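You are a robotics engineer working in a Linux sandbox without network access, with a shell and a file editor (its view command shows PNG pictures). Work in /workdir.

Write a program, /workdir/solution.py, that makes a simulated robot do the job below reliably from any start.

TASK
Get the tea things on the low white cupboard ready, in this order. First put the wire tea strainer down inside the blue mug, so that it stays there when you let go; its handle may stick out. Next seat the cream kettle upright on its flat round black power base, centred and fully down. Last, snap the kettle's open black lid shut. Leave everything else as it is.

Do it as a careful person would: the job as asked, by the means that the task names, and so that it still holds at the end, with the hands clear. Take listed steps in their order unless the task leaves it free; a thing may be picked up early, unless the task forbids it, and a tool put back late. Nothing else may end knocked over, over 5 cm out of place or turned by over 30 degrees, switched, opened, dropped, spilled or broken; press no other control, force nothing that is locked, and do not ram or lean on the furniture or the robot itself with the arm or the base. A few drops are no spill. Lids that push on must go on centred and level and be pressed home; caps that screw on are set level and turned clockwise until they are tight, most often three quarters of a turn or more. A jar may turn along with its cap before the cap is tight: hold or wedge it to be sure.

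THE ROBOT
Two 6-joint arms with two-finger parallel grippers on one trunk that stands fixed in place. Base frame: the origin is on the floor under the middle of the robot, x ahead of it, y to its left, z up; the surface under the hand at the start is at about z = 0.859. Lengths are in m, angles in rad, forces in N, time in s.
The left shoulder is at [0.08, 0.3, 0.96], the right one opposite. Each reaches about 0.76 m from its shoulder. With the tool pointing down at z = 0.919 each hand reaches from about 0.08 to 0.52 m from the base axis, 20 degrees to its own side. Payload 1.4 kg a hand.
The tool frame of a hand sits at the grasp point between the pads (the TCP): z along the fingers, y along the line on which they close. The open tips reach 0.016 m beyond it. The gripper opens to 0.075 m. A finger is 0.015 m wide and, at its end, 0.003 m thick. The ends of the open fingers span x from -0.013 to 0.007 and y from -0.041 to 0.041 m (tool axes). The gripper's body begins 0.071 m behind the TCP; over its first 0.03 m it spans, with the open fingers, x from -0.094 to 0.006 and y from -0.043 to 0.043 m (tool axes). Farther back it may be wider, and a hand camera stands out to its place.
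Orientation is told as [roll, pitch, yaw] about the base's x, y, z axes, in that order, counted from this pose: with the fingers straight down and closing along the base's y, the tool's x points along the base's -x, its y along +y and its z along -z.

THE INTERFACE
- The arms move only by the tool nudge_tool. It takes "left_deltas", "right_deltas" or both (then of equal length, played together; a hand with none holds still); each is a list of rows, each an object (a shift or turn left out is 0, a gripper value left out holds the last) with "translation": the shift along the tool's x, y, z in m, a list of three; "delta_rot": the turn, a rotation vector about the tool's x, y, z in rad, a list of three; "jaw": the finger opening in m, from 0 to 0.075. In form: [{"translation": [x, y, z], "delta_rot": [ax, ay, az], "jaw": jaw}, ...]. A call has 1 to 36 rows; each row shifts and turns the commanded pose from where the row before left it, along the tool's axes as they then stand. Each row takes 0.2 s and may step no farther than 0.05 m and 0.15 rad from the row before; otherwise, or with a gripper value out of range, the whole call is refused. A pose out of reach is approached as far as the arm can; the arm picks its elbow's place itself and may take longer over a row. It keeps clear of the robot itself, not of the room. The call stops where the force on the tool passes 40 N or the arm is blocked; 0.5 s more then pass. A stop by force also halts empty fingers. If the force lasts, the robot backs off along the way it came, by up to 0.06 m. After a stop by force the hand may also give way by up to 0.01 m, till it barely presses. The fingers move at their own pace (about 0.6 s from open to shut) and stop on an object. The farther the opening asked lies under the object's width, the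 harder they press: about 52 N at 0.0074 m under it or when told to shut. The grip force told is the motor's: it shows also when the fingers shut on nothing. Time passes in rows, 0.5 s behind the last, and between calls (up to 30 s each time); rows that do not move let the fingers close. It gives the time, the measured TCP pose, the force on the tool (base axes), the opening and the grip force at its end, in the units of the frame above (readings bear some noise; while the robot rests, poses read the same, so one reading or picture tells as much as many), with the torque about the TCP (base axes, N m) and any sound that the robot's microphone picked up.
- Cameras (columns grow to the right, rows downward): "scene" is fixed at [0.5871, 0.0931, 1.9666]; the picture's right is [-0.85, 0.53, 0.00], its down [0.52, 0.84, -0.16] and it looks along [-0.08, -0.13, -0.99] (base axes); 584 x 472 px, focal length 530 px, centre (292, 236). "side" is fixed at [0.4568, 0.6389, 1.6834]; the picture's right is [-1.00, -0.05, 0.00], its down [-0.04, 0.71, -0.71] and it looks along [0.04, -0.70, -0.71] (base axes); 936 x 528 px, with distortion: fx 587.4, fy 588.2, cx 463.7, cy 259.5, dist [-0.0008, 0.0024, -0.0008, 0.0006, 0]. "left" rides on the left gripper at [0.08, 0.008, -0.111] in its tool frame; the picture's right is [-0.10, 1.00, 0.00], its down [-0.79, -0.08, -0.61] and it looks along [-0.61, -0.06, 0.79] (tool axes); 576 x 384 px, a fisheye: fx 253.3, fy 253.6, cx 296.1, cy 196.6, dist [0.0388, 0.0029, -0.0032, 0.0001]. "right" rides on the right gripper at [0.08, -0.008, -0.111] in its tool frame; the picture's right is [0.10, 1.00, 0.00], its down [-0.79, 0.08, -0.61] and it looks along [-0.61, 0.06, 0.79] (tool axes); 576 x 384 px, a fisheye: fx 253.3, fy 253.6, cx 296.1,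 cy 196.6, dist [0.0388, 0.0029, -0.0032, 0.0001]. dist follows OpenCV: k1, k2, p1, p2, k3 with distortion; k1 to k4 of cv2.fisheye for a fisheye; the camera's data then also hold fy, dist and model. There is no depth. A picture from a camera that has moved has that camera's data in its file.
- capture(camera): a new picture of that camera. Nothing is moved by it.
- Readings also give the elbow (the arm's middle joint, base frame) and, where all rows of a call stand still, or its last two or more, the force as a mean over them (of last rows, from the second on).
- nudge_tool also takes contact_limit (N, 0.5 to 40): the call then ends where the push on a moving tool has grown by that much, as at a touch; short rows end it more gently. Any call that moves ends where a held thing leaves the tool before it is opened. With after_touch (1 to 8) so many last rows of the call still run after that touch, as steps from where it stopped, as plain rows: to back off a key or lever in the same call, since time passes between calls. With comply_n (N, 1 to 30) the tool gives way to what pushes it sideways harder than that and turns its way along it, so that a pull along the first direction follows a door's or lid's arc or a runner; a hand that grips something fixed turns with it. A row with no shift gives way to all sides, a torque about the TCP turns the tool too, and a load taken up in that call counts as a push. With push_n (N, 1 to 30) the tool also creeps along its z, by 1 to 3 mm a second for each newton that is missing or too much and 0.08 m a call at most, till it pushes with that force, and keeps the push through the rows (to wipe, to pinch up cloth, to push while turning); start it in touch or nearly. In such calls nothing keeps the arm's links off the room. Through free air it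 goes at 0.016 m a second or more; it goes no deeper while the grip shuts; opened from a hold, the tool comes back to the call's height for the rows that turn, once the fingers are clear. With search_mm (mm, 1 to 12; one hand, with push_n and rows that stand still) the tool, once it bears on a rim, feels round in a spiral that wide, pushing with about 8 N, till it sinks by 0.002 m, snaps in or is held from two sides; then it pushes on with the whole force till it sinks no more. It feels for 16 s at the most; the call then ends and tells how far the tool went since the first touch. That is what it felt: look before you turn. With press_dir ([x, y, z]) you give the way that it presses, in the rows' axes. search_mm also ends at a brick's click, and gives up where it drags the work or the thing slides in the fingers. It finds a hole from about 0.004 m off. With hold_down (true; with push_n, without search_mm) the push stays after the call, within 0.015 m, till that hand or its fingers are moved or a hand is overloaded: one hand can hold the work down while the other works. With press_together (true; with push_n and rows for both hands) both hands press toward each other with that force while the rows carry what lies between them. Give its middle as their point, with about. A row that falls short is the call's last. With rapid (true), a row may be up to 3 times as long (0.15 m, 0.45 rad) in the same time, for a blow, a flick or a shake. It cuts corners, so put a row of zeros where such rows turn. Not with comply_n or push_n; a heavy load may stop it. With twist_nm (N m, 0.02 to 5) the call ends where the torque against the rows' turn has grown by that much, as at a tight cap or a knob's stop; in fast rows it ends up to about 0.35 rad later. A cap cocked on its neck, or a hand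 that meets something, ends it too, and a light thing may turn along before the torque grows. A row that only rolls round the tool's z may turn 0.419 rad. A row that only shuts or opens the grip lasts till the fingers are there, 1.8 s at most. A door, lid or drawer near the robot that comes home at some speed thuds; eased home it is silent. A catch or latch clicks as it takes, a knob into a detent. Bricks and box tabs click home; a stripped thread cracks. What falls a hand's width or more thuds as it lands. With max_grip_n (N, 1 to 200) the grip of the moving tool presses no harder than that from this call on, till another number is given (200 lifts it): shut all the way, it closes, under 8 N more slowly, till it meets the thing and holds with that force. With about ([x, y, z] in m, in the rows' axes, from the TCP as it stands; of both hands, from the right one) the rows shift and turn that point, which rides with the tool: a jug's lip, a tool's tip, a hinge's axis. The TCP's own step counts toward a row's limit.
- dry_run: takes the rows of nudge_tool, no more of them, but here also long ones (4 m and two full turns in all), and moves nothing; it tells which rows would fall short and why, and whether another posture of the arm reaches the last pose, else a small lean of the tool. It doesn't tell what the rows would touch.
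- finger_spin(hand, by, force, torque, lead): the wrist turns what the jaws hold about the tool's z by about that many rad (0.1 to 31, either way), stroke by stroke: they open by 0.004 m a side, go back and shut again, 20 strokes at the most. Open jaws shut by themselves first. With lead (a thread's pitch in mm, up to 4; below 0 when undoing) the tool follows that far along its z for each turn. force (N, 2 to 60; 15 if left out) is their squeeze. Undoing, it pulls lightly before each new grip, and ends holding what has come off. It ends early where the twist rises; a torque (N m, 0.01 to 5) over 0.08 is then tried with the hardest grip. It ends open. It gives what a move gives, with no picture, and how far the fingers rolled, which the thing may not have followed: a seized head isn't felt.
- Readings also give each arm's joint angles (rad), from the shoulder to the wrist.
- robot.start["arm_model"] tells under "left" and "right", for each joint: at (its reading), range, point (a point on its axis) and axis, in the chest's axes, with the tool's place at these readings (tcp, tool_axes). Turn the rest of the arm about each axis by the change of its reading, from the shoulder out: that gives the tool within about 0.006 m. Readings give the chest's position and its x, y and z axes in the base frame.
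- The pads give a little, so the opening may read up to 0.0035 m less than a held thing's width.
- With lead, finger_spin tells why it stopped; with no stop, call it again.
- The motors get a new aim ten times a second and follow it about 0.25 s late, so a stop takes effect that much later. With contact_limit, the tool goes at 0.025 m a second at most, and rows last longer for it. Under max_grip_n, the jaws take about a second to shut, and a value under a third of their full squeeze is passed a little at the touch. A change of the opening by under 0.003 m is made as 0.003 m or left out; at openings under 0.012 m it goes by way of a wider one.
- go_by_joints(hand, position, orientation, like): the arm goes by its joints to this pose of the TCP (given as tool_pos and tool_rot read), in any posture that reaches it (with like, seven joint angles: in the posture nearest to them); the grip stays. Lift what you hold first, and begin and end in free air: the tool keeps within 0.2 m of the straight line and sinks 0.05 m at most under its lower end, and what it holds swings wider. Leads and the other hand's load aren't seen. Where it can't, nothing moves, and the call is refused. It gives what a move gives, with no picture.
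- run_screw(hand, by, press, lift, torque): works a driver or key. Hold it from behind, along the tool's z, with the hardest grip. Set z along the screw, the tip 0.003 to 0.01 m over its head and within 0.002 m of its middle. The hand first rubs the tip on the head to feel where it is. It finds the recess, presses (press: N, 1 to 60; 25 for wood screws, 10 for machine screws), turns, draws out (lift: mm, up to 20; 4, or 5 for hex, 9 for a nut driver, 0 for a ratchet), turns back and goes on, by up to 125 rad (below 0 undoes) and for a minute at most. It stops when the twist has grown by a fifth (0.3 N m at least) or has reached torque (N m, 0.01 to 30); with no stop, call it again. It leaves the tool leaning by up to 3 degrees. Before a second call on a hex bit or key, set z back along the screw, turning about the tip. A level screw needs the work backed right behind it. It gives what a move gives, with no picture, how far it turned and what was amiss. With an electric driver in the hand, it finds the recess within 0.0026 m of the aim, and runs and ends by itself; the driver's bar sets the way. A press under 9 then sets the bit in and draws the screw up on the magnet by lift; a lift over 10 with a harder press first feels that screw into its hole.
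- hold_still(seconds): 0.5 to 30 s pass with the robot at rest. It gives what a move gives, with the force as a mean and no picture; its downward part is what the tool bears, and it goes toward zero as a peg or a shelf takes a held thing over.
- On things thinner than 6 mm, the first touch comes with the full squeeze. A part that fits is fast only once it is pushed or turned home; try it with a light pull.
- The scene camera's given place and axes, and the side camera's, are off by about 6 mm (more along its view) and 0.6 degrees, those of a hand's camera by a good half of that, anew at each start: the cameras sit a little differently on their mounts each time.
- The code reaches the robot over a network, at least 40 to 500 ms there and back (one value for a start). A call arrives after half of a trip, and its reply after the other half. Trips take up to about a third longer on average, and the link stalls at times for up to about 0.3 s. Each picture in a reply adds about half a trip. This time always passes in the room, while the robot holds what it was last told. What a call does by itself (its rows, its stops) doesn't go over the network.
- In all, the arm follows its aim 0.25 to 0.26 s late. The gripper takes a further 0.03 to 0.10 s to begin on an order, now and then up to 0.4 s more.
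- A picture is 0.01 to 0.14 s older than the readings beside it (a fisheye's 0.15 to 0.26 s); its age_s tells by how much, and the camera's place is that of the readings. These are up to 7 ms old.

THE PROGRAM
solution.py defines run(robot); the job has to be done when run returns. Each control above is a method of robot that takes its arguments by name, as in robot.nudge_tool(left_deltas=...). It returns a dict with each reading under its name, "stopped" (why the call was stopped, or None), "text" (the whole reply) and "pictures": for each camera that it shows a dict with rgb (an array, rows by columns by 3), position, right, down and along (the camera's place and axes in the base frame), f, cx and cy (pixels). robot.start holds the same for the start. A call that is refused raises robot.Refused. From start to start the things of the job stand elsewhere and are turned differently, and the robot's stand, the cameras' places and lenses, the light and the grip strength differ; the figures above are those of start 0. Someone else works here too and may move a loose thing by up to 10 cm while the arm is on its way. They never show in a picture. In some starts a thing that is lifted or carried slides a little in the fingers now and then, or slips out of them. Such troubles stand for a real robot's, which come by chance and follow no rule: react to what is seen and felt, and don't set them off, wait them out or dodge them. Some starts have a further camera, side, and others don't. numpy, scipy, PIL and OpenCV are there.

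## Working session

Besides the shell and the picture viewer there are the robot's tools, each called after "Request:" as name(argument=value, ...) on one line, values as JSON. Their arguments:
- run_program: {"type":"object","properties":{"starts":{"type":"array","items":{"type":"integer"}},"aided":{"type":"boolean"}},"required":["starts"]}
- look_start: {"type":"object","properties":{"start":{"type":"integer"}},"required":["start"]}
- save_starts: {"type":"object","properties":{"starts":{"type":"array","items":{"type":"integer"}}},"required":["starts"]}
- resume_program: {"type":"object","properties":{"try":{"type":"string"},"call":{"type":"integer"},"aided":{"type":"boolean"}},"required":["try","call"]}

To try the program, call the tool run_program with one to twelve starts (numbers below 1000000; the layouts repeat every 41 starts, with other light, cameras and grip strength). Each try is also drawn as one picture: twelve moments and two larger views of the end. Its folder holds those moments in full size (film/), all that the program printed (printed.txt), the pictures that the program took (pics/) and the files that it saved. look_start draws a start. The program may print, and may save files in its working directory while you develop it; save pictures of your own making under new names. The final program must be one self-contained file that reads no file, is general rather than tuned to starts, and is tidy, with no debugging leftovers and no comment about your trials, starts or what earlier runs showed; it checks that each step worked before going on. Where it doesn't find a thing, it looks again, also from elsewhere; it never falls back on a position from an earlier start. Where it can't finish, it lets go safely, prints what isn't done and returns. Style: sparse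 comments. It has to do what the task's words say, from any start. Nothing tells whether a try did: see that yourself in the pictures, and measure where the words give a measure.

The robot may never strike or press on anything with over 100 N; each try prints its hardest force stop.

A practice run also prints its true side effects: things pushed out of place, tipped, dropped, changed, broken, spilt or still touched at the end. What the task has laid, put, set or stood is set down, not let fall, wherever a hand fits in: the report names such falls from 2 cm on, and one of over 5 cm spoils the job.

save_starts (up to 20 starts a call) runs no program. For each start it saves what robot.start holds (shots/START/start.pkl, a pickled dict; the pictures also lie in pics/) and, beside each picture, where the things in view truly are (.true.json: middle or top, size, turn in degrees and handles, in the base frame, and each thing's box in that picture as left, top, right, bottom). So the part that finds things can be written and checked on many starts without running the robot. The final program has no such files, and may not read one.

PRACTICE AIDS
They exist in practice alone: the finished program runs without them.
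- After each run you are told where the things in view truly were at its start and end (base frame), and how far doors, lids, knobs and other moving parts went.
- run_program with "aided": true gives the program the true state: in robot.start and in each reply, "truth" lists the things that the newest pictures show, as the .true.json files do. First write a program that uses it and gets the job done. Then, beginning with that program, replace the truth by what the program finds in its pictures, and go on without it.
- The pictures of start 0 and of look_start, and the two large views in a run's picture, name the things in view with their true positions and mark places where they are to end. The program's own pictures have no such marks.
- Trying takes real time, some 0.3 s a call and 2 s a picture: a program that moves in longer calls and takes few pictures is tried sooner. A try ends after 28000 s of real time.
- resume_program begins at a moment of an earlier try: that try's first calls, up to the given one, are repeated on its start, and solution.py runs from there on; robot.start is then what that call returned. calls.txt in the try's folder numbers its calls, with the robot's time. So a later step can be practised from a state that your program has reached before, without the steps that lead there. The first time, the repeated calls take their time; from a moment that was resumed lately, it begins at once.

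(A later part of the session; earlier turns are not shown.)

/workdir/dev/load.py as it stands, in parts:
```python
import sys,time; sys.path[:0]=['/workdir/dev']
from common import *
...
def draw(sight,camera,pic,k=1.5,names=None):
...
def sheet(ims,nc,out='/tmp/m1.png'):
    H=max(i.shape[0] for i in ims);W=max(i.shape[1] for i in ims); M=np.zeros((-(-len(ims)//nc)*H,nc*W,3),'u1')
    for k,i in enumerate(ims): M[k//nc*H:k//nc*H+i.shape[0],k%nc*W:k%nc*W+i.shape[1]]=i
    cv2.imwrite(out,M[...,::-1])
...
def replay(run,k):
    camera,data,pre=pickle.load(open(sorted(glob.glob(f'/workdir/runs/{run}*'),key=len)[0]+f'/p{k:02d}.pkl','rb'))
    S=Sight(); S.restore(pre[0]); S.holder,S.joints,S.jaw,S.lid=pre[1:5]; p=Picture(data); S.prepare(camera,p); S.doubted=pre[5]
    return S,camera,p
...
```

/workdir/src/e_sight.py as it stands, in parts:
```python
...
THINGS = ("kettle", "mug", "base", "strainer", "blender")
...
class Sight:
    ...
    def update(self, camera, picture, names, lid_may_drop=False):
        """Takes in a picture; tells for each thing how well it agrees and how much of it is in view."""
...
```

```bash
cd /workdir; cat src/e_sight.py
```

```text
# ---------------------------------------------------------------- where everything is

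THINGS = ("kettle", "mug", "base", "strainer", "blender")
BLOCKS = ("scene", "left joints", "right joints", "left mount", "right mount", "wobble") + THINGS
BLOCK = {name: slice(6 * i, 6 * i + 6) for i, name in enumerate(BLOCKS)}
DOUBT = {"scene": [0.005, 0.005, 0.009, 0.008, 0.008, 0.008],
         "joints": [0.012, 0.03, 0.04, 0.045, 0.03, 0.05],
         "mount": [0.003, 0.003, 0.005, 0.005, 0.005, 0.005],
         "wobble": [0.0012, 0.0012, 0.0012, 0.004, 0.004, 0.004],
         "kettle": [0.008, 0.008, 0.0004, 0.002, 0.002, 0.08],
         "mug": [0.008, 0.008, 0.0004, 0.002, 0.002, 0.2],
         "base": [0.008, 0.008, 0.0005, 0.003, 0.003, 0.001],
         "strainer": [0.008, 0.008, 0.002, 0.04, 0.02, 0.08],
         "blender": [0.012, 0.012, 0.0004, 0.002, 0.002, 0.004]}
AGREES = {"kettle": 0.42, "mug": 0.28, "base": 0.5, "strainer": 0.5, "blender": 0.45}
LYING = pose([0, 0, 0.033], turn(-0.235 * Y_AXIS))
LIES = [LYING, pose([0, 0, 0.003], turn(np.pi * X_AXIS))]
LIES += [pose([0, 0, 0.0335], turn(-0.185 * Y_AXIS) @ turn(roll * X_AXIS)) for roll in (1.3, -1.3)]
PROPPED = [pose(0.089 * np.sin(lean) * UP, turn(lean * axis)) for lean in (0.12, 0.24) for axis in circle(1, 0, 8)[0]]
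BOWL = circle(0.017, -0.017, 8)[0]
ALL_ROUND = np.arange(-np.pi, np.pi, 0.05)
SEARCH_X, SEARCH_Y = (0.28, 0.86), (-0.56, 0.46)


def small_pose(v):
    return pose(v[..., :3], turn(v[..., 3:]))


def pose_change(A, B):
    D = np.linalg.inv(A) @ B
    return np.concatenate([D[..., :3, 3], turn_of(D[..., :3, :3])], -1)


def yaw_of(T):
    return np.arctan2(T[1, 0], T[0, 0])


def tilt_of(T):
    return np.arccos(np.clip(T[2, 2], -1, 1))


def strainer_in_mug(M, yaw, tilt, side):
    """Poses of the strainer, bowl down, just over the mug's floor; the handle leans along yaw."""
    c, s, side = np.cos(tilt)[..., None], np.sin(tilt)[..., None], np.asarray(side)[..., None]
    x, z = -UP * c - heading(yaw) * s, (UP * s - heading(yaw) * c) * side
    position = M[:3, 3] + UP * (MUG_FLOOR + 0.002 + 0.046 * c) - 0.002 * side * heading(yaw)
    return pose(position, np.stack([x, np.cross(z, x), z], -1))


def strainer_on_rim(M, yaw, tilt):
    """Poses of a strainer that has caught on the mug's rim."""
    c, s = np.cos(tilt)[..., None], np.sin(tilt)[..., None]
    x, z = -UP * c - heading(yaw) * s, UP * s - heading(yaw) * c
    rim = M[:3, 3] + UP * (MUG_HEIGHT + 0.002) + 0.036 * heading(yaw)
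    return pose(rim + x * np.maximum(0.072 / s - 0.047, 0.034), np.stack([x, np.cross(z, x), z], -1))


def kettle_at_rest(flat, base):
    """How a kettle rests at these places: on the cupboard, on the base, or leaning off its rim."""
    away = (flat - base)[..., :3, 3] * [1, 1, 0]
    d = np.linalg.norm(away, axis=-1, keepdims=True)
    lean = np.arcsin(0.023 / np.maximum(d - 0.0115, 0.05)) * (d > 0.085) * (d < 0.166)
    height = np.where(d > 0.085, 0.078 * np.sin(lean), np.where(d < 0.007, SEAT, 0.021))
    return pose(flat[..., :3, 3] + UP * height, turn(np.cross(UP, unit(away)) * lean) @ flat[..., :3, :3])


class Sight:
    """One Kalman filter over the cameras' mounts, the joints' offsets and the poses of the things."""

    def __init__(self):
        self.rng = np.random.default_rng(0)
        self.value = {name: np.zeros(6) if "joints" in name else np.eye(4) for name in BLOCKS if name not in THINGS}
        self.cov = np.diag(np.concatenate([DOUBT[name.split()[-1]] for name in BLOCKS]) ** 2)
        self.holder = {}
        self.joints, self.jaw = {}, {}
        self.lid = LID_OPEN

    def read(self, reply):
        for hand in SIDE:
            self.joints[hand] = inverse(hand, read_pose(reply, hand))[0]
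            self.jaw[hand] = reply[hand + "_gripper_width"]

    def posture(self, hand):
        return self.joints[hand] + self.value[hand + " joints"]

    def tool(self, hand):
        return forward(hand, self.posture(hand))[0]

    def where(self, name):
        return self.tool(self.holder[name]) @ self.value[name] if name in self.holder else self.value[name]

    def loosen(self, name, doubt, pivot=(0, 0, 0)):
        link = np.eye(6)
        link[:3, 3:] = np.cross(pivot, np.eye(3)).T
        self.cov[BLOCK[name], BLOCK[name]] += link @ np.diag(np.square(doubt)) @ link.T

    def put(self, name, T, doubt=None, holder=None):
        self.value[name] = T
        self.holder.pop(name, None)
        if holder:
            self.holder[name] = holder
        self.cov[BLOCK[name]], self.cov[:, BLOCK[name]] = 0, 0
        self.loosen(name, DOUBT[name] if doubt is None else doubt)

    def hand_over(self, name, holder, doubt):
        """From now on the thing rides with that hand, or with none."""
        T = self.where(name)
        self.put(name, np.linalg.inv(self.tool(holder)) @ T if holder else T, doubt, holder)

    def state(self):
        return dict(self.value), self.cov.copy()

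    def restore(self, state):
        self.value, self.cov = dict(state[0]), state[1].copy()

    def frames(self, camera, picture, x):
        """Poses of the camera, the tools and the things for changes x of the state."""
        def block(name):
            return self.value[name] @ small_pose(x[..., BLOCK[name]])

        poses = {h: forward(h, self.posture(h) + x[..., BLOCK[h + " joints"]])[0] for h in SIDE}
        if camera in SIDE:
            poses[camera] = poses[camera] @ block("wobble")
            poses["camera"] = poses[camera] @ picture.pose @ block(camera + " mount")
        else:
            poses["camera"] = picture.pose @ block("scene")
        for name in THINGS:
            if name in self.value:
                poses[name] = poses[self.holder[name]] @ block(name) if name in self.holder else block(name)
        return poses

    def now(self, camera, picture):
        return self.frames(camera, picture, np.zeros(len(self.cov)))

    def prepare(self, camera, picture):
        """Ties a hand's picture to its tool and masks the robot."""
        if camera in SIDE:
            picture.pose = np.linalg.inv(forward(camera, self.joints[camera])[0]) @ picture.pose
        poses = self.now(camera, picture)
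        seen_from = np.linalg.inv(poses["camera"])
        for hand in SIDE:
            if hand == camera:
                for hull in gripper_hulls(self.jaw[hand]):
                    picture.cover(place(seen_from @ poses[hand], hull), 4)
            else:
                centres, radii = robot_balls(hand, self.posture(hand), self.jaw[hand])
                picture.cover_balls(place(seen_from, centres), radii + 0.002)

    def unhidden(self, picture, poses, points, name):
        """Which points on a thing the camera sees."""
        eye = poses["camera"][:3, 3]
        keep = picture.free[picture.cell(picture.pixels(place(np.linalg.inv(poses["camera"]), points)))] > 0
        far = np.linalg.norm(eye - points, axis=1, keepdims=True)
        rays = points[:, None] + ((eye - points) / far)[:, None] * np.minimum(np.arange(0.012, 0.42, 0.011), far)[..., None]
        for part in ("kettle", "kettle handle", "kettle lid", "mug", "blender") + ("strainer",) * ("strainer" in self.holder):
            owner = part.split()[0]
            if owner not in poses or (part == "kettle lid" and self.lid < 1) or (owner == name != "kettle"):
                continue
            gap = from_part(part, (rays - poses[owner][:3, 3]) @ poses[owner][:3, :3]).min(1)
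            keep &= gap > (-0.007 if owner == name else 0.001)
        if name == "strainer" and name not in self.holder and "blender" in poses:
            # A ring seen edge-on tells nothing, and the cupboard's front edge looks like a wire.
            S = poses[name]
            keep &= not picture.fisheye or S[2, 3] > TABLE + 0.042 or abs(unit(eye - S[:3, 3]) @ S[:3, 2]) > 0.33
            behind = eye[0] + (points[:, 0] - eye[0]) * (eye[2] - TABLE) / np.maximum(eye[2] - points[:, 2], 1e-3)
            keep &= np.abs(behind - poses["blender"][0, 3] - CUPBOARD_FRONT) > 0.006
        return keep

    def in_view(self, picture, poses, name):
        """The part of a thing's outline that nothing hides, and what share of it that is."""
        T = poses[name]
        on_base = "base" in poses and np.linalg.norm((T - poses["base"])[:2, 3]) < 0.012
        table = outline(name, spot(np.linalg.inv(T), poses["camera"][:3, 3]), self.lid, on_base)
        keep = self.unhidden(picture, poses, place(T, table[:, :3]), name)
        return table[keep], keep.mean()

    def agreement(self, picture, poses, name):
        """Share of the visible outline that lies on edges, and the share that is visible."""
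        table, share = self.in_view(picture, poses, name)
        if len(table) < 8:
            return 0.0, 0.0
        uv, normal = picture.project(np.linalg.inv(poses["camera"]) @ poses[name], table)
        offset, clear = picture.nearest_edges(uv, normal, table[:, 9], 2)
        return float(np.mean(clear * (np.abs(offset) < (1.8 if picture.fisheye else 1.2)))), share

    def rough_fit(self, camera, picture, names):
        """The change of state that brings the outlines near to the edges, by sampling."""
        poses = self.now(camera, picture)
        tables = {name: self.in_view(picture, poses, name)[0] for name in names}
        tables = {name: table[::1 + len(table) // 70] for name, table in tables.items() if len(table) >= 8}
        values, vectors = np.linalg.eigh(self.cov)
        root = vectors * np.sqrt(np.maximum(values, 0))
        best = np.zeros((1, len(root)))
        for width, spread, count in ((1.2, 6, 1500), (0.5, 4, 900), (0.25, 2, 700), (0.12, 1, 500)) if tables else ():
            draws = best[self.rng.integers(len(best), size=count)] + width * self.rng.normal(size=(count, len(root))) @ root.T
            draws = np.vstack([best, draws, np.zeros(len(root))])
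            poses = self.frames(camera, picture, draws)
            seen_from = np.linalg.inv(poses["camera"])
            merit = sum(len(t) * picture.support(seen_from @ poses[name], t, spread) for name, t in tables.items())
            best = draws[np.argsort(-merit)[:8]]
        return best[0]

    def fit(self, camera, picture, names, x):
        """Iterated Kalman update from the change x; gives the new change and covariance."""
        n = len(x)
        prior = np.linalg.inv(self.cov + 1e-12 * np.eye(n))
        information = prior
        for reach in (5, 4, 3, 3, 2, 2) if picture.fisheye else (3, 3, 2, 2, 1.5):
            probes = self.frames(camera, picture, x + 1e-5 * np.vstack([np.zeros(n), np.eye(n)]))
            poses = {name: T[0] for name, T in probes.items()}
            information, pull = prior.copy(), -prior @ x
            for name in names:
                table = self.in_view(picture, poses, name)[0]
                if len(table) < 8:
                    continue
                seen = np.linalg.inv(probes["camera"]) @ probes[name]
                link = pose_change(seen[0], seen[1:]).T / 1e-5
                uv, normal = picture.project(seen[0], table)
                offset, clear = picture.nearest_edges(uv, normal, table[:, 9], reach)
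                weight = clear / (1 + (2.5 * offset / reach) ** 2)
                nudged = picture.pixels(place(seen[0] @ small_pose(1e-5 * np.eye(6)), table[:, :3]))
                J = ((nudged - uv) * normal).sum(-1).T / 1e-5
                H = J.T @ (J * weight[:, None])
                # The shapes are known to about half a millimetre, however many points agree.
                trust = np.linalg.inv(np.eye(6) + H @ np.diag(np.square([4e-4] * 3 + [3e-3] * 3)))
                information += link.T @ trust @ H @ link
                pull += link.T @ trust @ J.T @ (weight * offset)
            x = x + np.linalg.solve(information, pull)
        cov = np.linalg.inv(information)
        return x, (cov + cov.T) / 2

    def best_fit(self, camera, picture, names):
        """Merit, change of state, covariance and verdict of the best of a few fits."""
        fits, tries = [], 4 if self.holder.get("strainer") == camera else 1
        for start in [np.zeros(len(self.cov))] + [self.rough_fit(camera, picture, names) for _ in range(tries)]:
            x, cov = self.fit(camera, picture, names, start)
            poses = self.frames(camera, picture, x)
            verdict = {name: self.agreement(picture, poses, name) for name in names}
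            surprise = x @ np.linalg.solve(self.cov + 1e-12 * np.eye(len(x)), x)
            merit = sum((good - AGREES[name]) * share for name, (good, share) in verdict.items())
            fits.append((merit - 0.002 * surprise, x, cov, verdict))
        return max(fits, key=lambda f: f[0])

    def update(self, camera, picture, names, lid_may_drop=False):
        """Takes in a picture; tells for each thing how well it agrees and how much of it is in view."""
        names = [name for name in names if name in self.value]
        best = self.best_fit(camera, picture, names)
        if lid_may_drop and "kettle" in names and best[3]["kettle"][0] < 0.72:
            lid, self.lid = self.lid, LID_AJAR if self.lid > 0.5 else LID_OPEN
            flipped = self.best_fit(camera, picture, names)
            if flipped[3]["kettle"][0] > max(best[3]["kettle"][0] + 0.1, 0.55):
                best = flipped
            else:
                self.lid = lid
        _, x, self.cov, verdict = best
        self.apply(x)
        return verdict

    def apply(self, x):
        for name in self.value:
            change = x[BLOCK[name]]
            self.value[name] = self.value[name] + change if "joints" in name else self.value[name] @ small_pose(change)
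        self.put("wobble", np.eye(4))

    def lid_is_up(self, camera, picture):
        poses = self.now(camera, picture)
        K = np.linalg.inv(poses["camera"]) @ poses["kettle"]
        return picture.support(K[None], lid_outline(np.linalg.inv(K)[:3, 3], LID_OPEN), 1, 0.5)[0] > 0.5

    def bowl_merit(self, picture, poses, S):
        """The strainer's bowl has to show as mesh, all the more edge-on, and to lie on a free spot of the cupboard."""
        mesh = picture.mesh_share(place(np.linalg.inv(poses["camera"]) @ S, BOWL))
        free = S[..., 0, 3] > poses["blender"][0, 3] + CUPBOARD_FRONT if "blender" in poses else True
        for name in {"kettle", "mug", "blender"}.intersection(poses):
            free &= from_part(name, spot(np.linalg.inv(poses[name]) @ S, BOWL.mean(0))) > 0.005
        return free * np.where(np.abs(S[..., 2, 2]) > 0.7, 0.4 + 0.7 * mesh, mesh)

    def merit(self, picture, poses, name, T):
        table, share = self.in_view(picture, {**poses, name: T}, name)
        if len(table) < 8:
            return 0.25
        seen = np.linalg.inv(poses["camera"]) @ T
        good = (self.agreement(picture, {**poses, name: T}, name)[0] + picture.support(seen[None], table, 2)[0]) / 2
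        if name == "base" or (name == "blender" and not picture.fisheye):
            good *= 0.4 + 0.6 * picture.dark_share(place(seen, circle(0.05, SEAT if name == "base" else 0.356)[0]))
        if name == "strainer":
            good *= self.bowl_merit(picture, poses, T)
        return good * share + 0.25 * (1 - share)

    def polish(self, picture, poses, name, lie, flat, spin):
        """Shifts and turns a thing on the cupboard until its outline lies best."""
        seen_from = np.linalg.inv(poses["camera"])
        for width, spread in ((1.0, 2), (0.4, 1), (0.15, 1)):
            table = self.in_view(picture, {**poses, name: lie(flat)}, name)[0]
            if len(table) < 8:
                break
            d = self.rng.normal(size=(200, 3)) * width * [0.005, 0.005, spin]
            draws = pose(flat[:3, 3] + d * [1, 1, 0], turn(d[:, 2:] * UP) @ flat[:3, :3])
            flat = draws[picture.support(seen_from @ lie(draws), table, spread).argmax()]
        return lie(flat)

    def find_mug_handle(self, picture, poses, T):
        eye, seen_from = poses["camera"][:3, 3], np.linalg.inv(poses["camera"])
        draws = T @ pose(np.zeros(3), turn(ALL_ROUND[:, None] * UP))
        merits = []
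        for draw in draws:
            table = mug_handle_outline(spot(np.linalg.inv(draw), eye))
            merits.append(len(table) and len(table) * (picture.support((seen_from @ draw)[None], table, 1, 0.35)[0] - 0.35))
        return draws[np.argmax(merits)]

    def search(self, camera, picture, name, lie):
        """Merit and pose of the best place for a thing; lie turns places on the cupboard into its poses."""
        poses = self.now(camera, picture)
        seen_from, eye = np.linalg.inv(poses["camera"]), poses["camera"][:3, 3]
        turns = [0.0] if name in ("base", "blender") else np.arange(-np.pi, np.pi, np.pi / (6 if name == "mug" else 18))
        step, cell = 0.008, 0.2 if len(turns) > 1 else 0.064
        found = []
        for x0 in np.arange(*SEARCH_X, cell):
            for y0 in np.arange(*SEARCH_Y, cell):
                grid = np.mgrid[x0:min(x0 + cell, SEARCH_X[1]):step, y0:min(y0 + cell, SEARCH_Y[1]):step, 0:1].reshape(3, -1).T
                for yaw in turns:
                    flats = shifted(standing(0, 0, yaw), grid)
                    table = outline(name, spot(np.linalg.inv(lie(standing(*grid.mean(0)[:2], yaw))), eye), self.lid)
                    if name == "blender":
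                        table = table[table[:, 9] == DARK]
                    merit = picture.support(seen_from @ lie(flats), table[::1 + len(table) // 45], 3)
                    if name == "strainer":
                        merit *= self.bowl_merit(picture, poses, lie(flats))
                    found.append((merit.max(), flats[merit.argmax()]))
        found.sort(key=lambda f: -f[0])
        best, tried = (0.0, None), []
        for _, flat in found:
            if any(np.abs(pose_change(flat, other) / ([0.03] * 3 + [0.5] * 3)).max() < 1 for other in tried):
                continue
            tried.append(flat)
            T = self.polish(picture, poses, name, lie, flat, 0.09 * (len(turns) > 1))
            best = max(best, (self.merit(picture, poses, name, T), T), key=lambda b: b[0])
            if len(tried) >= 10:
                break
        if name == "mug" and best[1] is not None:
            T = self.find_mug_handle(picture, poses, best[1])
            best = self.merit(picture, poses, name, T), T
        return best

    def search_kettle(self, camera, picture):
        """As search, for a kettle that may stand on its base and whose lid may have dropped."""
        found = []
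        for self.lid in (LID_OPEN, LID_AJAR):
            found.append((*self.search(camera, picture, "kettle", lambda T: kettle_at_rest(T, self.value["base"])), self.lid))
        merit, T, self.lid = max(found, key=lambda f: f[0])
        return merit, T

    def match_handle(self, views, draws):
        """Merit and pose of the strainer, near one of the draws, whose two wires show best in all these pictures."""
        handle = np.vstack(strainer_outline(UP)[1:])
        wires = [handle[(handle[:, 0] < -0.05) & (side * handle[:, 1] > 0)] for side in (1, -1)]
        cameras = [(picture, np.linalg.inv(self.now(camera, picture)["camera"])) for camera, picture in views.items()]
        for spread, width in ((3, 1.0), (2, 0.6), (1, 0.3), (1, 0.0)):
            merits = np.array([picture.support(seen_from @ draws, wire, spread)
                               for picture, seen_from in cameras for wire in wires])
            merits = np.exp(np.log(merits + 0.02).mean(0))
            best = draws[np.argsort(-merits)[:12]]
            steps = width * self.rng.normal(size=(720, 6)) * [0.003, 0.002, 0.002, 0.15, 0.025, 0.025]
            draws = np.vstack([best, np.repeat(best, 60, 0) @ small_pose(steps)])
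        return merits.max(), best[0]

    def search_strainer(self, camera, picture):
        """As search, for a strainer that may lie any way up."""
        return max((self.search(camera, picture, "strainer", lambda T: T @ lie) for lie in LIES), key=lambda f: f[0])

    def choose_lie(self, camera, picture, eye, name, lies, doubt=None):
        """From eye, far above, a thing looks the same in all these lies; a near view tells which it is."""
        T, fits = self.value[name], []
        for lie in lies:
            x, y, _ = T[:3, 3] + (eye - T[:3, 3]) * (TABLE + lie[2, 3] - T[2, 3]) / (eye[2] - T[2, 3])
            self.put(name, standing(x, y, yaw_of(T)) @ lie, doubt)
            fits.append((self.best_fit(camera, picture, THINGS)[0], self.value[name]))
        self.put(name, max(fits, key=lambda f: f[0])[1], doubt)

    def mesh_in_mouth(self, camera, picture):
        """The share of the mug's mouth that shows the mesh's speckle; nan if the mouth is hidden."""
        poses = self.now(camera, picture)
        mouth = place(poses["mug"], np.vstack([circle(r, 0.09, int(3000 * r))[0] for r in np.arange(0.004, 0.029, 0.003)]))
        mouth = mouth[self.unhidden(picture, poses, mouth, "mug")]
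        return picture.mesh_share(place(np.linalg.inv(poses["camera"]), mouth)) if len(mouth) >= 150 else np.nan

    def cord_across_base(self, picture):
        """Whether an even ridge of light or shade runs across the base's dish in the view from above."""
        poses = self.now("scene", picture)
        grid = np.stack(np.meshgrid(*[np.arange(-100, 100)] * 2, [25]), -1).reshape(-1, 3) / 1000
        points, seen = place(poses["base"], grid), np.hypot(grid[:, 0], grid[:, 1]) < 0.068
        seen[seen] = self.unhidden(picture, poses, points[seen], "base")
        uv = picture.pixels(place(np.linalg.inv(poses["camera"]), points)).reshape(200, 200, 2)
        dish = cv2.remap(picture.light, uv.astype(np.float32), None, cv2.INTER_LINEAR)
        angle, offset, shift, bend = (v[:, None] for v in combinations(np.arange(0, np.pi, 0.06), np.arange(-45, 46, 1.5),
                                                                       [-20, 0, 20], [-0.007, 0, 0.007]))
        along = np.linspace(-28, 28, 24)

        def read(layer, aside):
            at = np.complex64((shift + along + 1j * (offset + aside + bend * along**2)) * np.exp(1j * angle) + 100 + 100j)
            return cv2.remap(layer, at.real.copy(), at.imag.copy(), cv2.INTER_LINEAR)

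        ridge = read(dish, 5) + read(dish, -5) - 2 * read(dish, 0)
        ridge = ridge[read(np.float32(seen).reshape(200, 200), 0).min(1) > 0.99]
        return bool(np.any(np.abs(ridge.mean(1)) > 1.55 * (ridge.std(1) + 0.06)))
```

```bash
cd /workdir; cat src/c_shapes.py src/d_picture.py src/g_look.py
```

```text
# ---------------------------------------------------------------- outlines
# An outline is a table of edge points: place, tangent, outward direction and kind.
# A thing's frame stands on the surface with x toward its handle; the strainer's lies in its ring, x away from the handle.

DARK, BLUE, CREAM, WIRE, STEP = range(5)
X_AXIS, Y_AXIS = np.eye(3)[:2]
HINGE = np.array([0.062, 0.0, 0.199])
LID_OPEN, LID_AJAR = 1.43, 0.05
SEAT, MUG_FLOOR, MUG_HEIGHT = 0.0165, 0.007, 0.095
CUPBOARD_FRONT, CUPBOARD_BACK = -0.1936, 0.27


def edges(points, along, outward, kind, keep=True):
    n = len(points)
    table = np.hstack([points, np.broadcast_to(along, (n, 3)), np.broadcast_to(outward, (n, 3)), np.full((n, 1), kind)])
    return table[np.broadcast_to(keep, n)]


def moved_edges(T, table):
    axes = T[:3, :3].T
    return np.hstack([place(T, table[:, :3]), table[:, 3:6] @ axes, table[:, 6:9] @ axes, table[:, 9:]])


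def circle(radius, z, n=40):
    a = (np.arange(n) + 0.5) * 2 * np.pi / n
    return heading(a) * radius + UP * z, heading(a + np.pi / 2), heading(a)


def line(a, b, outward, kind, n):
    a, d = np.asarray(a, float), np.subtract(b, a)
    return edges(a + d * ((np.arange(n) + 0.5) / n)[:, None], unit(d), outward, kind)


def facing(eye, points, normals):
    return (unit(eye - points) * normals).sum(1)


def flanks(eye, heights, radii, kind, n):
    z = np.linspace(heights[0] + 0.01, heights[-1] - 0.012, n)
    r = np.interp(z, heights, radii)
    slope = (np.interp(z + 1e-3, heights, radii) - r)[:, None] / 1e-3
    c = (r + slope[:, 0] * (eye[2] - z)) / max(np.hypot(eye[0], eye[1]), 1e-6)
    outs = [heading(np.arctan2(eye[1], eye[0]) + s * np.arccos(np.clip(c, -1, 1))) for s in (1, -1)]
    return [edges(o * r[:, None] + UP * z[:, None], o * slope + UP, o - UP * slope, kind, np.abs(c) < 0.9) for o in outs]


def tube(eye, path, radius, kind):
    middle = np.insert(np.array(path, float), 1, 0, axis=1)
    along = unit(np.gradient(middle, axis=0))
    across = np.cross(along, unit(eye - middle))
    keep = np.linalg.norm(across, axis=1) > 0.4
    return [edges(middle + s * radius * unit(across), along, s * unit(across), kind, keep) for s in (1, -1)]


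def lid_pose(angle):
    return pose(HINGE, turn(Y_AXIS * angle)) @ pose([-0.06, 0, 0], np.eye(3))


def lid_outline(eye, angle):
    """The lid as a lens that is cut off straight at the spout."""
    T, half = lid_pose(angle), np.array([0.0587, 0.0587, 0.0085])
    eye = spot(np.linalg.inv(T), eye)
    view = unit(eye / half)
    u = unit(np.cross(view, [0.3, 0.2, 1]))
    _, along, out = circle(1, 0, 36)
    basis = np.stack([u, np.cross(view, u), view])
    along, out = along @ basis, out @ basis
    keep = (out[:, 0] > -0.68) & ((out[:, 0] < 0.85) | (np.abs(out[:, 2]) > 0.5))
    if angle < 0.5:
        keep &= out[:, :2] @ unit(eye)[:2] < 0.1
    parts = [edges(out * half + [0, 0, 0.001], unit(along * half), unit(out / half), DARK, keep)]
    if angle > 0.5 and abs(unit(eye)[2]) > 0.5:
        parts.append(line((-0.042, -0.035, 0.002), (-0.042, 0.035, 0.002), -X_AXIS, DARK, 7))
    return moved_edges(T, np.vstack(parts))


def kettle_outline(eye, lid, on_base):
    p, t, o = circle(0.078, 0.0, 56)
    front = facing(eye, p, o)
    parts = [edges(p, t, -UP, DARK, (front > 0.15) & (not on_base)),
             edges(circle(0.0787, 0.0137, 56)[0], t, 0.3 * UP - o, DARK, front > (-0.07 if on_base else 0.15))]
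    parts += flanks(eye, [0.015, 0.04, 0.08, 0.19], [0.0787, 0.077, 0.0726, 0.0594], CREAM, 12)
    if eye[2] > 0.3:
        p, t, o = circle(0.0556, 0.19)
        parts.append(edges(p, t, o, DARK, (np.abs(o[:, 0]) < 0.73) & ((facing(eye, p, o) > 0.1) | (lid > 0.5))))
    path = [(0.078, 0.177), (0.088, 0.178), (0.098, 0.178), (0.107, 0.174), (0.115, 0.167), (0.12, 0.157)]
    path += [(0.1216 + 0.0051 * k, 0.146 - 0.076 * k) for k in np.linspace(0, 1, 9)]
    path += [(0.1255, 0.061), (0.1205, 0.052), (0.112, 0.0445), (0.102, 0.041), (0.092, 0.039)]
    parts += tube(eye, path, 0.0109, DARK)
    parts.append(lid_outline(eye, lid))
    if eye[2] > 0.3:
        near, far, half, z = 0.099, 0.123, 0.0125, 0.026
        paddle = [line((near, s * half, z), (far, s * half, z), s * Y_AXIS, DARK, 3) for s in (1, -1)]
        paddle.append(line((far, -half, z), (far, half, z), X_AXIS, DARK, 3))
        parts.append(moved_edges(pose([0, 0, 0], turn(-1.047 * UP)), np.vstack(paddle)))
    return parts


def mug_handle_outline(eye):
    table = np.vstack(tube(eye, [(0.047, 0.078), (0.055, 0.078), (0.063, 0.073), (0.069, 0.064), (0.071, 0.054),
                                 (0.069, 0.044), (0.062, 0.035), (0.052, 0.029)], 0.0065, BLUE))
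    sight = table[:, None, :3] + unit(eye - table[:, None, :3]) * np.linspace(-0.12, 0.12, 41)[:, None]
    return table[from_can(sight, 0.039, 0, MUG_HEIGHT).min(1) > 0.001]


def mug_outline(eye):
    p, t, o = circle(0.036, 0.0, 28)
    front = facing(eye, p, o) > 0.15
    parts = [edges(p, t, -UP, BLUE, front), edges(circle(0.0382, 0.0922, 28)[0], t, UP, BLUE, front)]
    parts += flanks(eye, [0, 0.095], [0.0362, 0.0384], BLUE, 7)
    parts.append(mug_handle_outline(eye))
    if unit(eye)[2] > 0.8:
        parts.append(edges(circle(0.0372, 0.094, 28)[0], t, -o, DARK))
        p = circle(0.031, 0.009, 28)[0]
        at_rim = p + (eye - p) * (MUG_HEIGHT - 0.009) / (eye[2] - 0.009)
        parts.append(edges(p, t, o, DARK, np.hypot(at_rim[:, 0], at_rim[:, 1]) < 0.032))
    return parts


def base_outline(eye):
    n = 128 if np.linalg.norm(eye) < 0.4 else 64
    p, t, o = circle(0.0894, 0.0, n)
    front = facing(eye, p, o)
    return [edges(p, t, o, DARK, front > 0), edges(circle(0.0899, 0.0186, n)[0], t, o, DARK, front <= 0)]


def strainer_outline(eye):
    near = np.linalg.norm(eye) < 0.28
    parts = [edges(*circle(0.0366, 0, 44), STEP) if near else edges(*circle(0.0338, 0, 44), WIRE)]
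    for s in (1, -1):
        parts.append(line((-0.038, s * 0.0095, -0.001), (-0.055, s * 0.006, -0.001), Y_AXIS, WIRE, 6 if near else 3))
        parts.append(line((-0.055, s * 0.006, -0.001), (-0.133, s * 0.0078, -0.0015), Y_AXIS, WIRE, 13))
    p, t, o = circle(0.0075, -0.0015, 12)
    parts.append(edges(p - 0.1325 * X_AXIS, t, o, WIRE, o[:, 0] < 0))
    return parts


def blender_outline(eye):
    p, t, o = circle(0.0515, 0.148, 28)
    parts = [edges(p, t, -UP, DARK, facing(eye, p, o) > 0.15)]
    p, t, o = circle(0.0362, 0, 20)
    dial = moved_edges(pose([-0.08, 0, 0.0806], turn(-1.51 * Y_AXIS)), edges(p, t, o, DARK))
    parts.append(dial[unit(eye - dial[:, :3])[:, 0] < -0.4])
    parts.append(edges(*circle(0.0735, 0.356), DARK, eye[2] > 0.8))
    if eye[2] > 0.8:
        parts += [line((-0.085, -0.034, 0.081), (-0.085, 0.034, 0.081), -X_AXIS, DARK, 8)]
    parts.append(line((CUPBOARD_FRONT, -0.1, -0.003), (CUPBOARD_FRONT, 0.68, -0.003), X_AXIS, WIRE, 36))
    return parts


def gripper_hulls(jaw):
    hulls = [[(x, y, z) for x in (-0.095, 0.003) for y in (-0.047, 0.047) for z in (-0.068, -0.1)]]
    finger = [(0.005, 0, 0.016), (0.005, 0.003, 0.016), (-0.008, 0, 0.016), (0.005, 0.008, -0.011),
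              (0.005, 0.024, -0.05), (0.005, 0.024, -0.068), (0.005, 0, -0.068), (-0.05, 0, -0.046), (-0.05, 0.02, -0.068)]
    hulls += [[(x, s * (jaw / 2 + y), z) for x, y, z in finger] for s in (1, -1)]
    return [np.array(h) for h in hulls]


def outline(name, eye, lid, on_base=False):
    """The edges of a thing as seen from eye, a point in the thing's own frame."""
    if name == "kettle":
        return np.vstack(kettle_outline(eye, lid, on_base))
    shapes = {"mug": mug_outline, "base": base_outline, "blender": blender_outline, "strainer": strainer_outline}
    return np.vstack(shapes[name](eye))
# ---------------------------------------------------------------- pictures


class Picture:
    TURNS = 16

    def __init__(self, data):
        self.data = data
        self.fisheye = data.get("model") == "fisheye"
        axes = np.stack([data["right"], data["down"], data["along"]], 1)
        self.pose = pose(data["position"], Rotation.from_matrix(axes).as_matrix())
        rgb = data["rgb"].astype(np.float32)
        self.height, self.width = rgb.shape[:2]
        grey, soft = cv2.GaussianBlur(rgb.mean(2), (0, 0), 0.7), cv2.GaussianBlur(rgb, (0, 0), 0.9)
        self.grey = grey + 12
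        self.light = np.log(self.grey)
        self.blue = (soft[..., 2] - soft[..., 0]) / (soft.mean(2) + 12)
        self.free = np.zeros(grey.shape, np.uint8)
        self.free[4:-4, 4:-4] = 1
        if self.fisheye:
            rows, columns = np.indices(grey.shape)
            self.free[np.hypot(columns - data["cx"], rows - data["cy"]) > 1.1 * data["f"]] = 0
        lit = (grey > np.percentile(grey, 45)) & (self.free > 0)
        grain = [1.48 * np.median(np.abs(a[:, 2:] - a[:, :-2])[lit[:, 1:-1]]) for a in (self.light, self.blue)]
        self.scales = (max(0.2, 8 * grain[0]), max(0.12, 8 * grain[1]), max(0.035, 4 * grain[1]), max(0.05, 5 * grain[0]),
                       max(0.07, 5 * grain[0]))
        self.bright = np.percentile(self.light[self.free > 0], 85)
        self.maps = {}

    def pixels(self, points):
        d = self.data
        x, y, z = np.moveaxis(points, -1, 0)
        if self.fisheye:
            r = np.hypot(x, y) + 1e-9
            a = np.minimum(np.arctan2(r, z), 1.6)
            k = d["dist"]
            m = a * (1 + a**2 * (k[0] + a**2 * (k[1] + a**2 * (k[2] + a**2 * k[3])))) / r
        else:
            m = 1 / np.maximum(z, 1e-3)
        return np.stack([d["cx"] - 0.5 + d["f"] * x * m, d["cy"] - 0.5 + d.get("fy", d["f"]) * y * m], -1)

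    def cell(self, uv):
        return (np.clip(np.rint(uv[..., 1]), 0, self.height - 1).astype(int),
                np.clip(np.rint(uv[..., 0]), 0, self.width - 1).astype(int))

    def cover(self, points, margin):
        """Leave out of account what lies behind the hull of these points."""
        mask = np.zeros_like(self.free)
        points = np.vstack([(points + p) / 2 for p in points])
        cv2.fillConvexPoly(mask, cv2.convexHull(self.pixels(points).astype(np.int32)), 1)
        self.free &= 1 - cv2.dilate(mask, np.ones((2 * margin + 1,) * 2, np.uint8))

    def cover_balls(self, centres, radii):
        for centre, radius in zip(centres, radii):
            if centre[2] > 2 * radius:
                size = self.data["f"] * radius / (np.linalg.norm(centre) if self.fisheye else centre[2])
                cv2.circle(self.free, tuple(int(v) for v in self.pixels(centre)), int(size + 2), 0, -1)

    def dark_share(self, points):
        cells = self.cell(self.pixels(points))
        return np.mean(self.light[cells] < self.bright - 0.55)

    def mesh(self):
        """How far the picture is speckled in all directions, as wire mesh is."""
        if "mesh" not in self.maps:
            fine = np.clip((self.grey - cv2.GaussianBlur(self.grey, (0, 0), 1.5)) / np.exp(self.bright), -0.04, 0.04)
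            speckle = np.sqrt(np.maximum(cv2.cornerMinEigenVal(fine, 3, 3), 0))
            speckle = cv2.medianBlur(np.minimum(4000 * speckle, 255).astype(np.uint8), 9)
            plain = np.median(speckle[(self.light > self.bright - 0.3) & (self.free > 0)])
            self.maps["mesh"] = np.float32(np.clip((speckle - plain - 8.0) / 20, 0, 1))
        return self.maps["mesh"]

    def mesh_share(self, points):
        return self.mesh()[self.cell(self.pixels(points))].mean(-1)

    def project(self, T, table):
        """Pixels of an outline and its outward normals there."""
        points, axes = place(T, table[:, :3]), np.swapaxes(T[..., :3, :3], -1, -2)
        uv = self.pixels(points)
        normal = unit(self.pixels(points + 1e-3 * table[:, 3:6] @ axes) - uv)[..., ::-1] * [-1, 1]
        out = self.pixels(points + 1e-3 * table[:, 6:9] @ axes) - uv
        return uv, normal * np.where((normal * out).sum(-1) < 0, -1, 1)[..., None]

    def strength(self, kind, sample):
        """Edge strength, 1 for a clear edge; sample(layer, k) reads a layer k pixels outward."""
        if kind == WIRE:
            a, b = sample(self.light, 1.8), sample(self.light, -1.8)
            value = np.abs(a + b - 2 * sample(self.light, 0)) - np.abs(a - b)
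        elif kind in (DARK, STEP):
            value = 2 * (sample(self.grey, 1) - sample(self.grey, -1)) / (sample(self.grey, 2.5) + sample(self.grey, -2.5))
            value = value if kind == DARK else np.abs(value)
        else:
            value = (sample(self.blue, 1) - sample(self.blue, -1)) * (-1 if kind == BLUE else 1)
        if self.fisheye and kind in (WIRE, STEP):
            value = value * (np.minimum(sample(self.mesh(), 5), sample(self.mesh(), -5)) < 0.3)
        return value / self.scales[kind]

    def edge_map(self, kind, spread):
        """For each direction, the strongest edge within about spread pixels."""
        if (kind, spread) not in self.maps:
            if spread:
                disc = cv2.getStructuringElement(cv2.MORPH_ELLIPSE, (2 * spread + 1,) * 2)
                stack = [cv2.GaussianBlur(cv2.dilate(m, disc), (0, 0), 0.6 * spread) for m in self.edge_map(kind, 0)]
            else:
                stack = []
                for dx, dy, _ in heading(np.arange(self.TURNS) * 2 * np.pi / self.TURNS):
                    def sample(layer, k, along=0.0):
                        M = np.float32([[1, 0, along * dy - k * dx], [0, 1, -along * dx - k * dy]])
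                        return cv2.warpAffine(layer, M, (self.width, self.height), borderMode=cv2.BORDER_REPLICATE)
                    value = self.strength(kind, sample)
                    value = np.minimum(sample(value, 0, 1.5), sample(value, 0, -1.5))
                    stack.append((np.clip(1.25 * value - 0.25, 0, 1) * 255 * self.free).astype(np.uint8))
            self.maps[kind, spread] = np.array(stack)
        return self.maps[kind, spread]

    def support(self, T, table, spread, unseen=0.25):
        """Mean edge strength along the outline for each of many poses in the camera's frame."""
        totals = []
        for batch in np.array_split(T, max(1, len(T) * len(table) // 200000)):
            uv, normal = self.project(batch, table)
            way = np.rint(np.arctan2(normal[..., 1], normal[..., 0]) * self.TURNS / (2 * np.pi)).astype(int) % self.TURNS
            rows, columns = self.cell(uv)
            value = np.zeros(way.shape)
            for kind in np.unique(table[:, 9]).astype(int):
                m = table[:, 9] == kind
                value[:, m] = self.edge_map(kind, spread)[way[:, m], rows[:, m], columns[:, m]] / 255
            totals.append(np.where(self.free[rows, columns], value, unseen).mean(1))
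        return np.concatenate(totals)

    def nearest_edges(self, uv, normal, kinds, reach):
        """Offset along each normal to the best edge within about reach pixels, and its clearness."""
        steps = np.arange(-reach - 1, reach + 1.01, 0.5)
        value = np.zeros((len(uv), len(steps)))
        for kind in np.unique(kinds).astype(int):
            m = kinds == kind

            def sample(layer, k):
                at = uv[m, None] + normal[m, None] * (steps + k)[:, None]
                return cv2.remap(layer, at.astype(np.float32), None, cv2.INTER_LINEAR, borderMode=cv2.BORDER_REPLICATE)
            value[m] = self.strength(kind, sample)
        peak = (value[:, 1:-1] >= value[:, 2:]) & (value[:, 1:-1] > value[:, :-2])
        merit = peak * np.sqrt(np.maximum(value[:, 1:-1], 0)) * np.exp(-0.5 * (steps[1:-1] / reach) ** 2)
        i, n = merit.argmax(1) + 1, np.arange(len(uv))
        left, top, right = value[n, i - 1], value[n, i], value[n, i + 1]
        offset = steps[i] + 0.25 * np.clip((right - left) / np.maximum(2 * top - left - right, 1e-6), -1, 1)
        return offset, np.clip(1.5 * top - 0.45, 0, 1) * (merit.max(1) > 0)


# ---------------------------------------------------------------- looking

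FOUND = {"kettle": 0.42, "mug": 0.38, "base": 0.42, "strainer": 0.55, "blender": 0.33}
LOOKOUTS = (("right", pose([0.33, -0.2, 1.1], tool_axes(0.0, 1.1))), ("left", pose([0.33, 0.22, 1.1], tool_axes(-0.3, 1.1))))


class Watcher(Arms):
    def __init__(self, robot):
        super().__init__(robot)
        self.verdict, self.last = {}, {}
        self.doubted, self.handled, self.watched = set(THINGS), set(), set(THINGS)
        self.fitted = dict.fromkeys(SIDE, np.zeros(6))

    def picture(self, camera):
        sight = self.sight
        if camera in SIDE:
            self.take(self.robot.hold_still(seconds=0.5))
            # The joints' offsets change with the posture.
            change = np.abs(sight.joints[camera] - self.fitted[camera]).max()
            sight.loosen(camera + " joints", min(change, 1.0) * np.array([0.004, 0.01, 0.012, 0.015, 0.012, 0.012]))
            self.fitted[camera] = sight.joints[camera]
        picture = Picture(self.robot.capture(camera=camera)["pictures"][camera])
        sight.prepare(camera, picture)
        self.last[camera] = picture
        return picture

    def take_in(self, camera, picture):
        """Fits what is known to a picture. What isn't where it was is marked as doubted."""
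        sight = self.sight
        for name in THINGS:
            if name not in sight.holder:
                sight.loosen(name, [0.0005, 0.0005, 0, 0, 0, 0.003])
        before, names, widened = sight.state(), [name for name in THINGS if name in self.watched - self.doubted], set()
        while True:
            self.verdict = sight.update(camera, picture, names, "kettle" in self.handled)
            odd = set()
            for name, (good, share) in self.verdict.items():
                least = 0.72 if name == "kettle" and sight.holder.get(name) == camera else AGREES[name]
                if good < (least + 0.1 * (name not in widened)) * np.interp(share, [0.08, 0.3], [0, 1]):
                    odd.add(name)
            if not odd:
                return
            names = [name for name in names if name not in odd & widened]
            self.doubted |= {name for name in odd & widened if sight.holder.get(name, camera) == camera}
            widened |= odd
            sight.restore(before)
            for name in widened.intersection(names):
                sight.loosen(name, [0.008, 0.008, 0.008, 0.05, 0.2, 0.05] if name in sight.holder else DOUBT[name])

    def look(self, camera, *needed):
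        self.take_in(camera, self.picture(camera))
        for name in needed:
            if name in self.doubted:
                raise Lost(f"the {name} isn't where it was")

    def vantage(self, hand, near, *names):
        """A free pose close to near from which the hand's camera sees these things well."""
        sight, picture = self.sight, self.last.get(hand) or self.picture(hand)
        self.furnish(hand)
        poses, best = sight.now(hand, picture), (-9.0, near)
        riding = ["camera"] + [name for name, holder in sight.holder.items() if holder == hand]
        for width in (1.0, 0.5, 0.25):
            d = self.rng.normal(size=(400, 6)) * self.rng.uniform(0.3, 1.3, (400, 1)) * width
            draws = pose(best[1][:3, 3] + 0.08 * d[:, :3], best[1][:3, :3] @ turn(0.45 * d[:, 3:]))
            for T in draws[self.ease(hand, draws, sight.jaw[hand], 0.03, load=self.load[hand]) > 0.8][:60]:
                move = T @ np.linalg.inv(poses[hand])
                there = {name: move @ P if name in riding else P for name, P in poses.items()}
                merit = min(2 * min(sight.in_view(picture, there, name)[1], 0.85)
                            - np.linalg.norm((there["camera"] - there[name])[:3, 3]) for name in names)
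                merit -= 0.25 * np.linalg.norm(inverse(hand, T)[0] - inverse(hand, near)[0])
                best = max(best, (merit, T), key=lambda b: b[0])
        return best[1]

    def seek(self, camera, strictness=1.0):
        """Searches a new picture for all that is doubted."""
        sight, picture = self.sight, self.picture(camera)
        self.take_in(camera, picture)
        for name in ("kettle", "blender", "base", "mug", "strainer"):
            if name not in self.doubted & self.watched or name in sight.holder:
                continue
            doubt = np.array(DOUBT[name])
            if name in self.handled:
                merit, T = (sight.search_kettle if name == "kettle" else sight.search_strainer)(camera, picture)
                doubt = np.maximum(doubt, [0, 0, 0.003, 0.04 if name == "kettle" else 0.1, 0.04, 0])
            else:
                merit, T = sight.search(camera, picture, name, lambda T: T @ LYING if name == "strainer" else T)
            if merit > strictness * FOUND[name] + 0.1 * (name == "strainer" and camera in SIDE):
                sight.put(name, T, doubt)
                self.doubted.discard(name)
        self.take_in(camera, picture)

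    def find(self, *needed):
        """Makes sure of these things: from above, then with the arms out of the way, then from nearer by."""
        for attempt in range(3 + len(LOOKOUTS)):
            if not self.doubted.intersection(needed):
                return
            camera = "scene"
            if attempt == 1:
                for hand in SIDE:
                    if self.load[hand] is None:
                        self.go_home(hand)
            elif 2 <= attempt < 2 + len(LOOKOUTS):
                camera, lookout = LOOKOUTS[attempt - 2]
                if self.load[camera] is not None:
                    continue
                self.travel(camera, lookout)
            self.seek(camera, 1.0 if attempt < 2 + len(LOOKOUTS) else 0.8)
            if camera in SIDE:
                self.go_home(camera)
        if self.doubted.intersection(needed):
            raise Lost(f"can't find the {' or the '.join(self.doubted.intersection(needed))}")
```

```bash
cd /workdir; cat > /tmp/t1.py <<'E'
import sys; sys.path.insert(0,'/workdir/dev')
from load import *
ims=[]
for k in (7,9,22,24):
    S,c,p=replay('067_start256',k)
    raw=cv2.resize((255*(p.data['rgb']/255.)**0.7).astype('u1'),None,fx=3,fy=3,interpolation=cv2.INTER_CUBIC)[::-1,::-1]
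    pre=draw(S,c,p,3,['strainer'])
    v=S.update(c,p,[n for n in THINGS if n not in S.doubted])
    post=draw(S,c,p,3,['strainer'])
    print(k,v['strainer'],S.value['strainer'].round(4))
    ims+=[pre[420:,450:1250],post[420:,450:1250]]
sheet(ims[:4],2); sheet(ims[4:],2,'/tmp/m2.png')
E
python /tmp/t1.py
```

```text
7 (0.7138646688312293, np.float64(0.6363636363636364)) [[ 0.9234 -0.0273 -0.3828  0.0594]
 [ 0.001  -0.9973  0.0734 -0.0002]
 [-0.3838 -0.0682 -0.9209 -0.0165]
 [ 0.      0.      0.      1.    ]]
9 (0.7730504380572926, np.float64(0.625)) [[ 0.9386 -0.0979 -0.3307  0.0597]
 [-0.0043 -0.9621  0.2727  0.0002]
 [-0.3449 -0.2545 -0.9035 -0.0139]
 [ 0.      0.      0.      1.    ]]
22 (0.7892458901090442, np.float64(0.6022727272727273)) [[ 0.9385 -0.051  -0.3415  0.0656]
 [-0.0009 -0.9894  0.1453  0.0001]
 [-0.3453 -0.136  -0.9286 -0.016 ]
 [ 0.      0.      0.      1.    ]]
24 (0.8830888209635751, np.float64(0.6477272727272727)) [[ 0.9361 -0.0545 -0.3475  0.0604]
 [-0.0037 -0.9894  0.1452  0.0004]
 [-0.3517 -0.1346 -0.9264 -0.0098]
 [ 0.      0.      0.      1.    ]]
```

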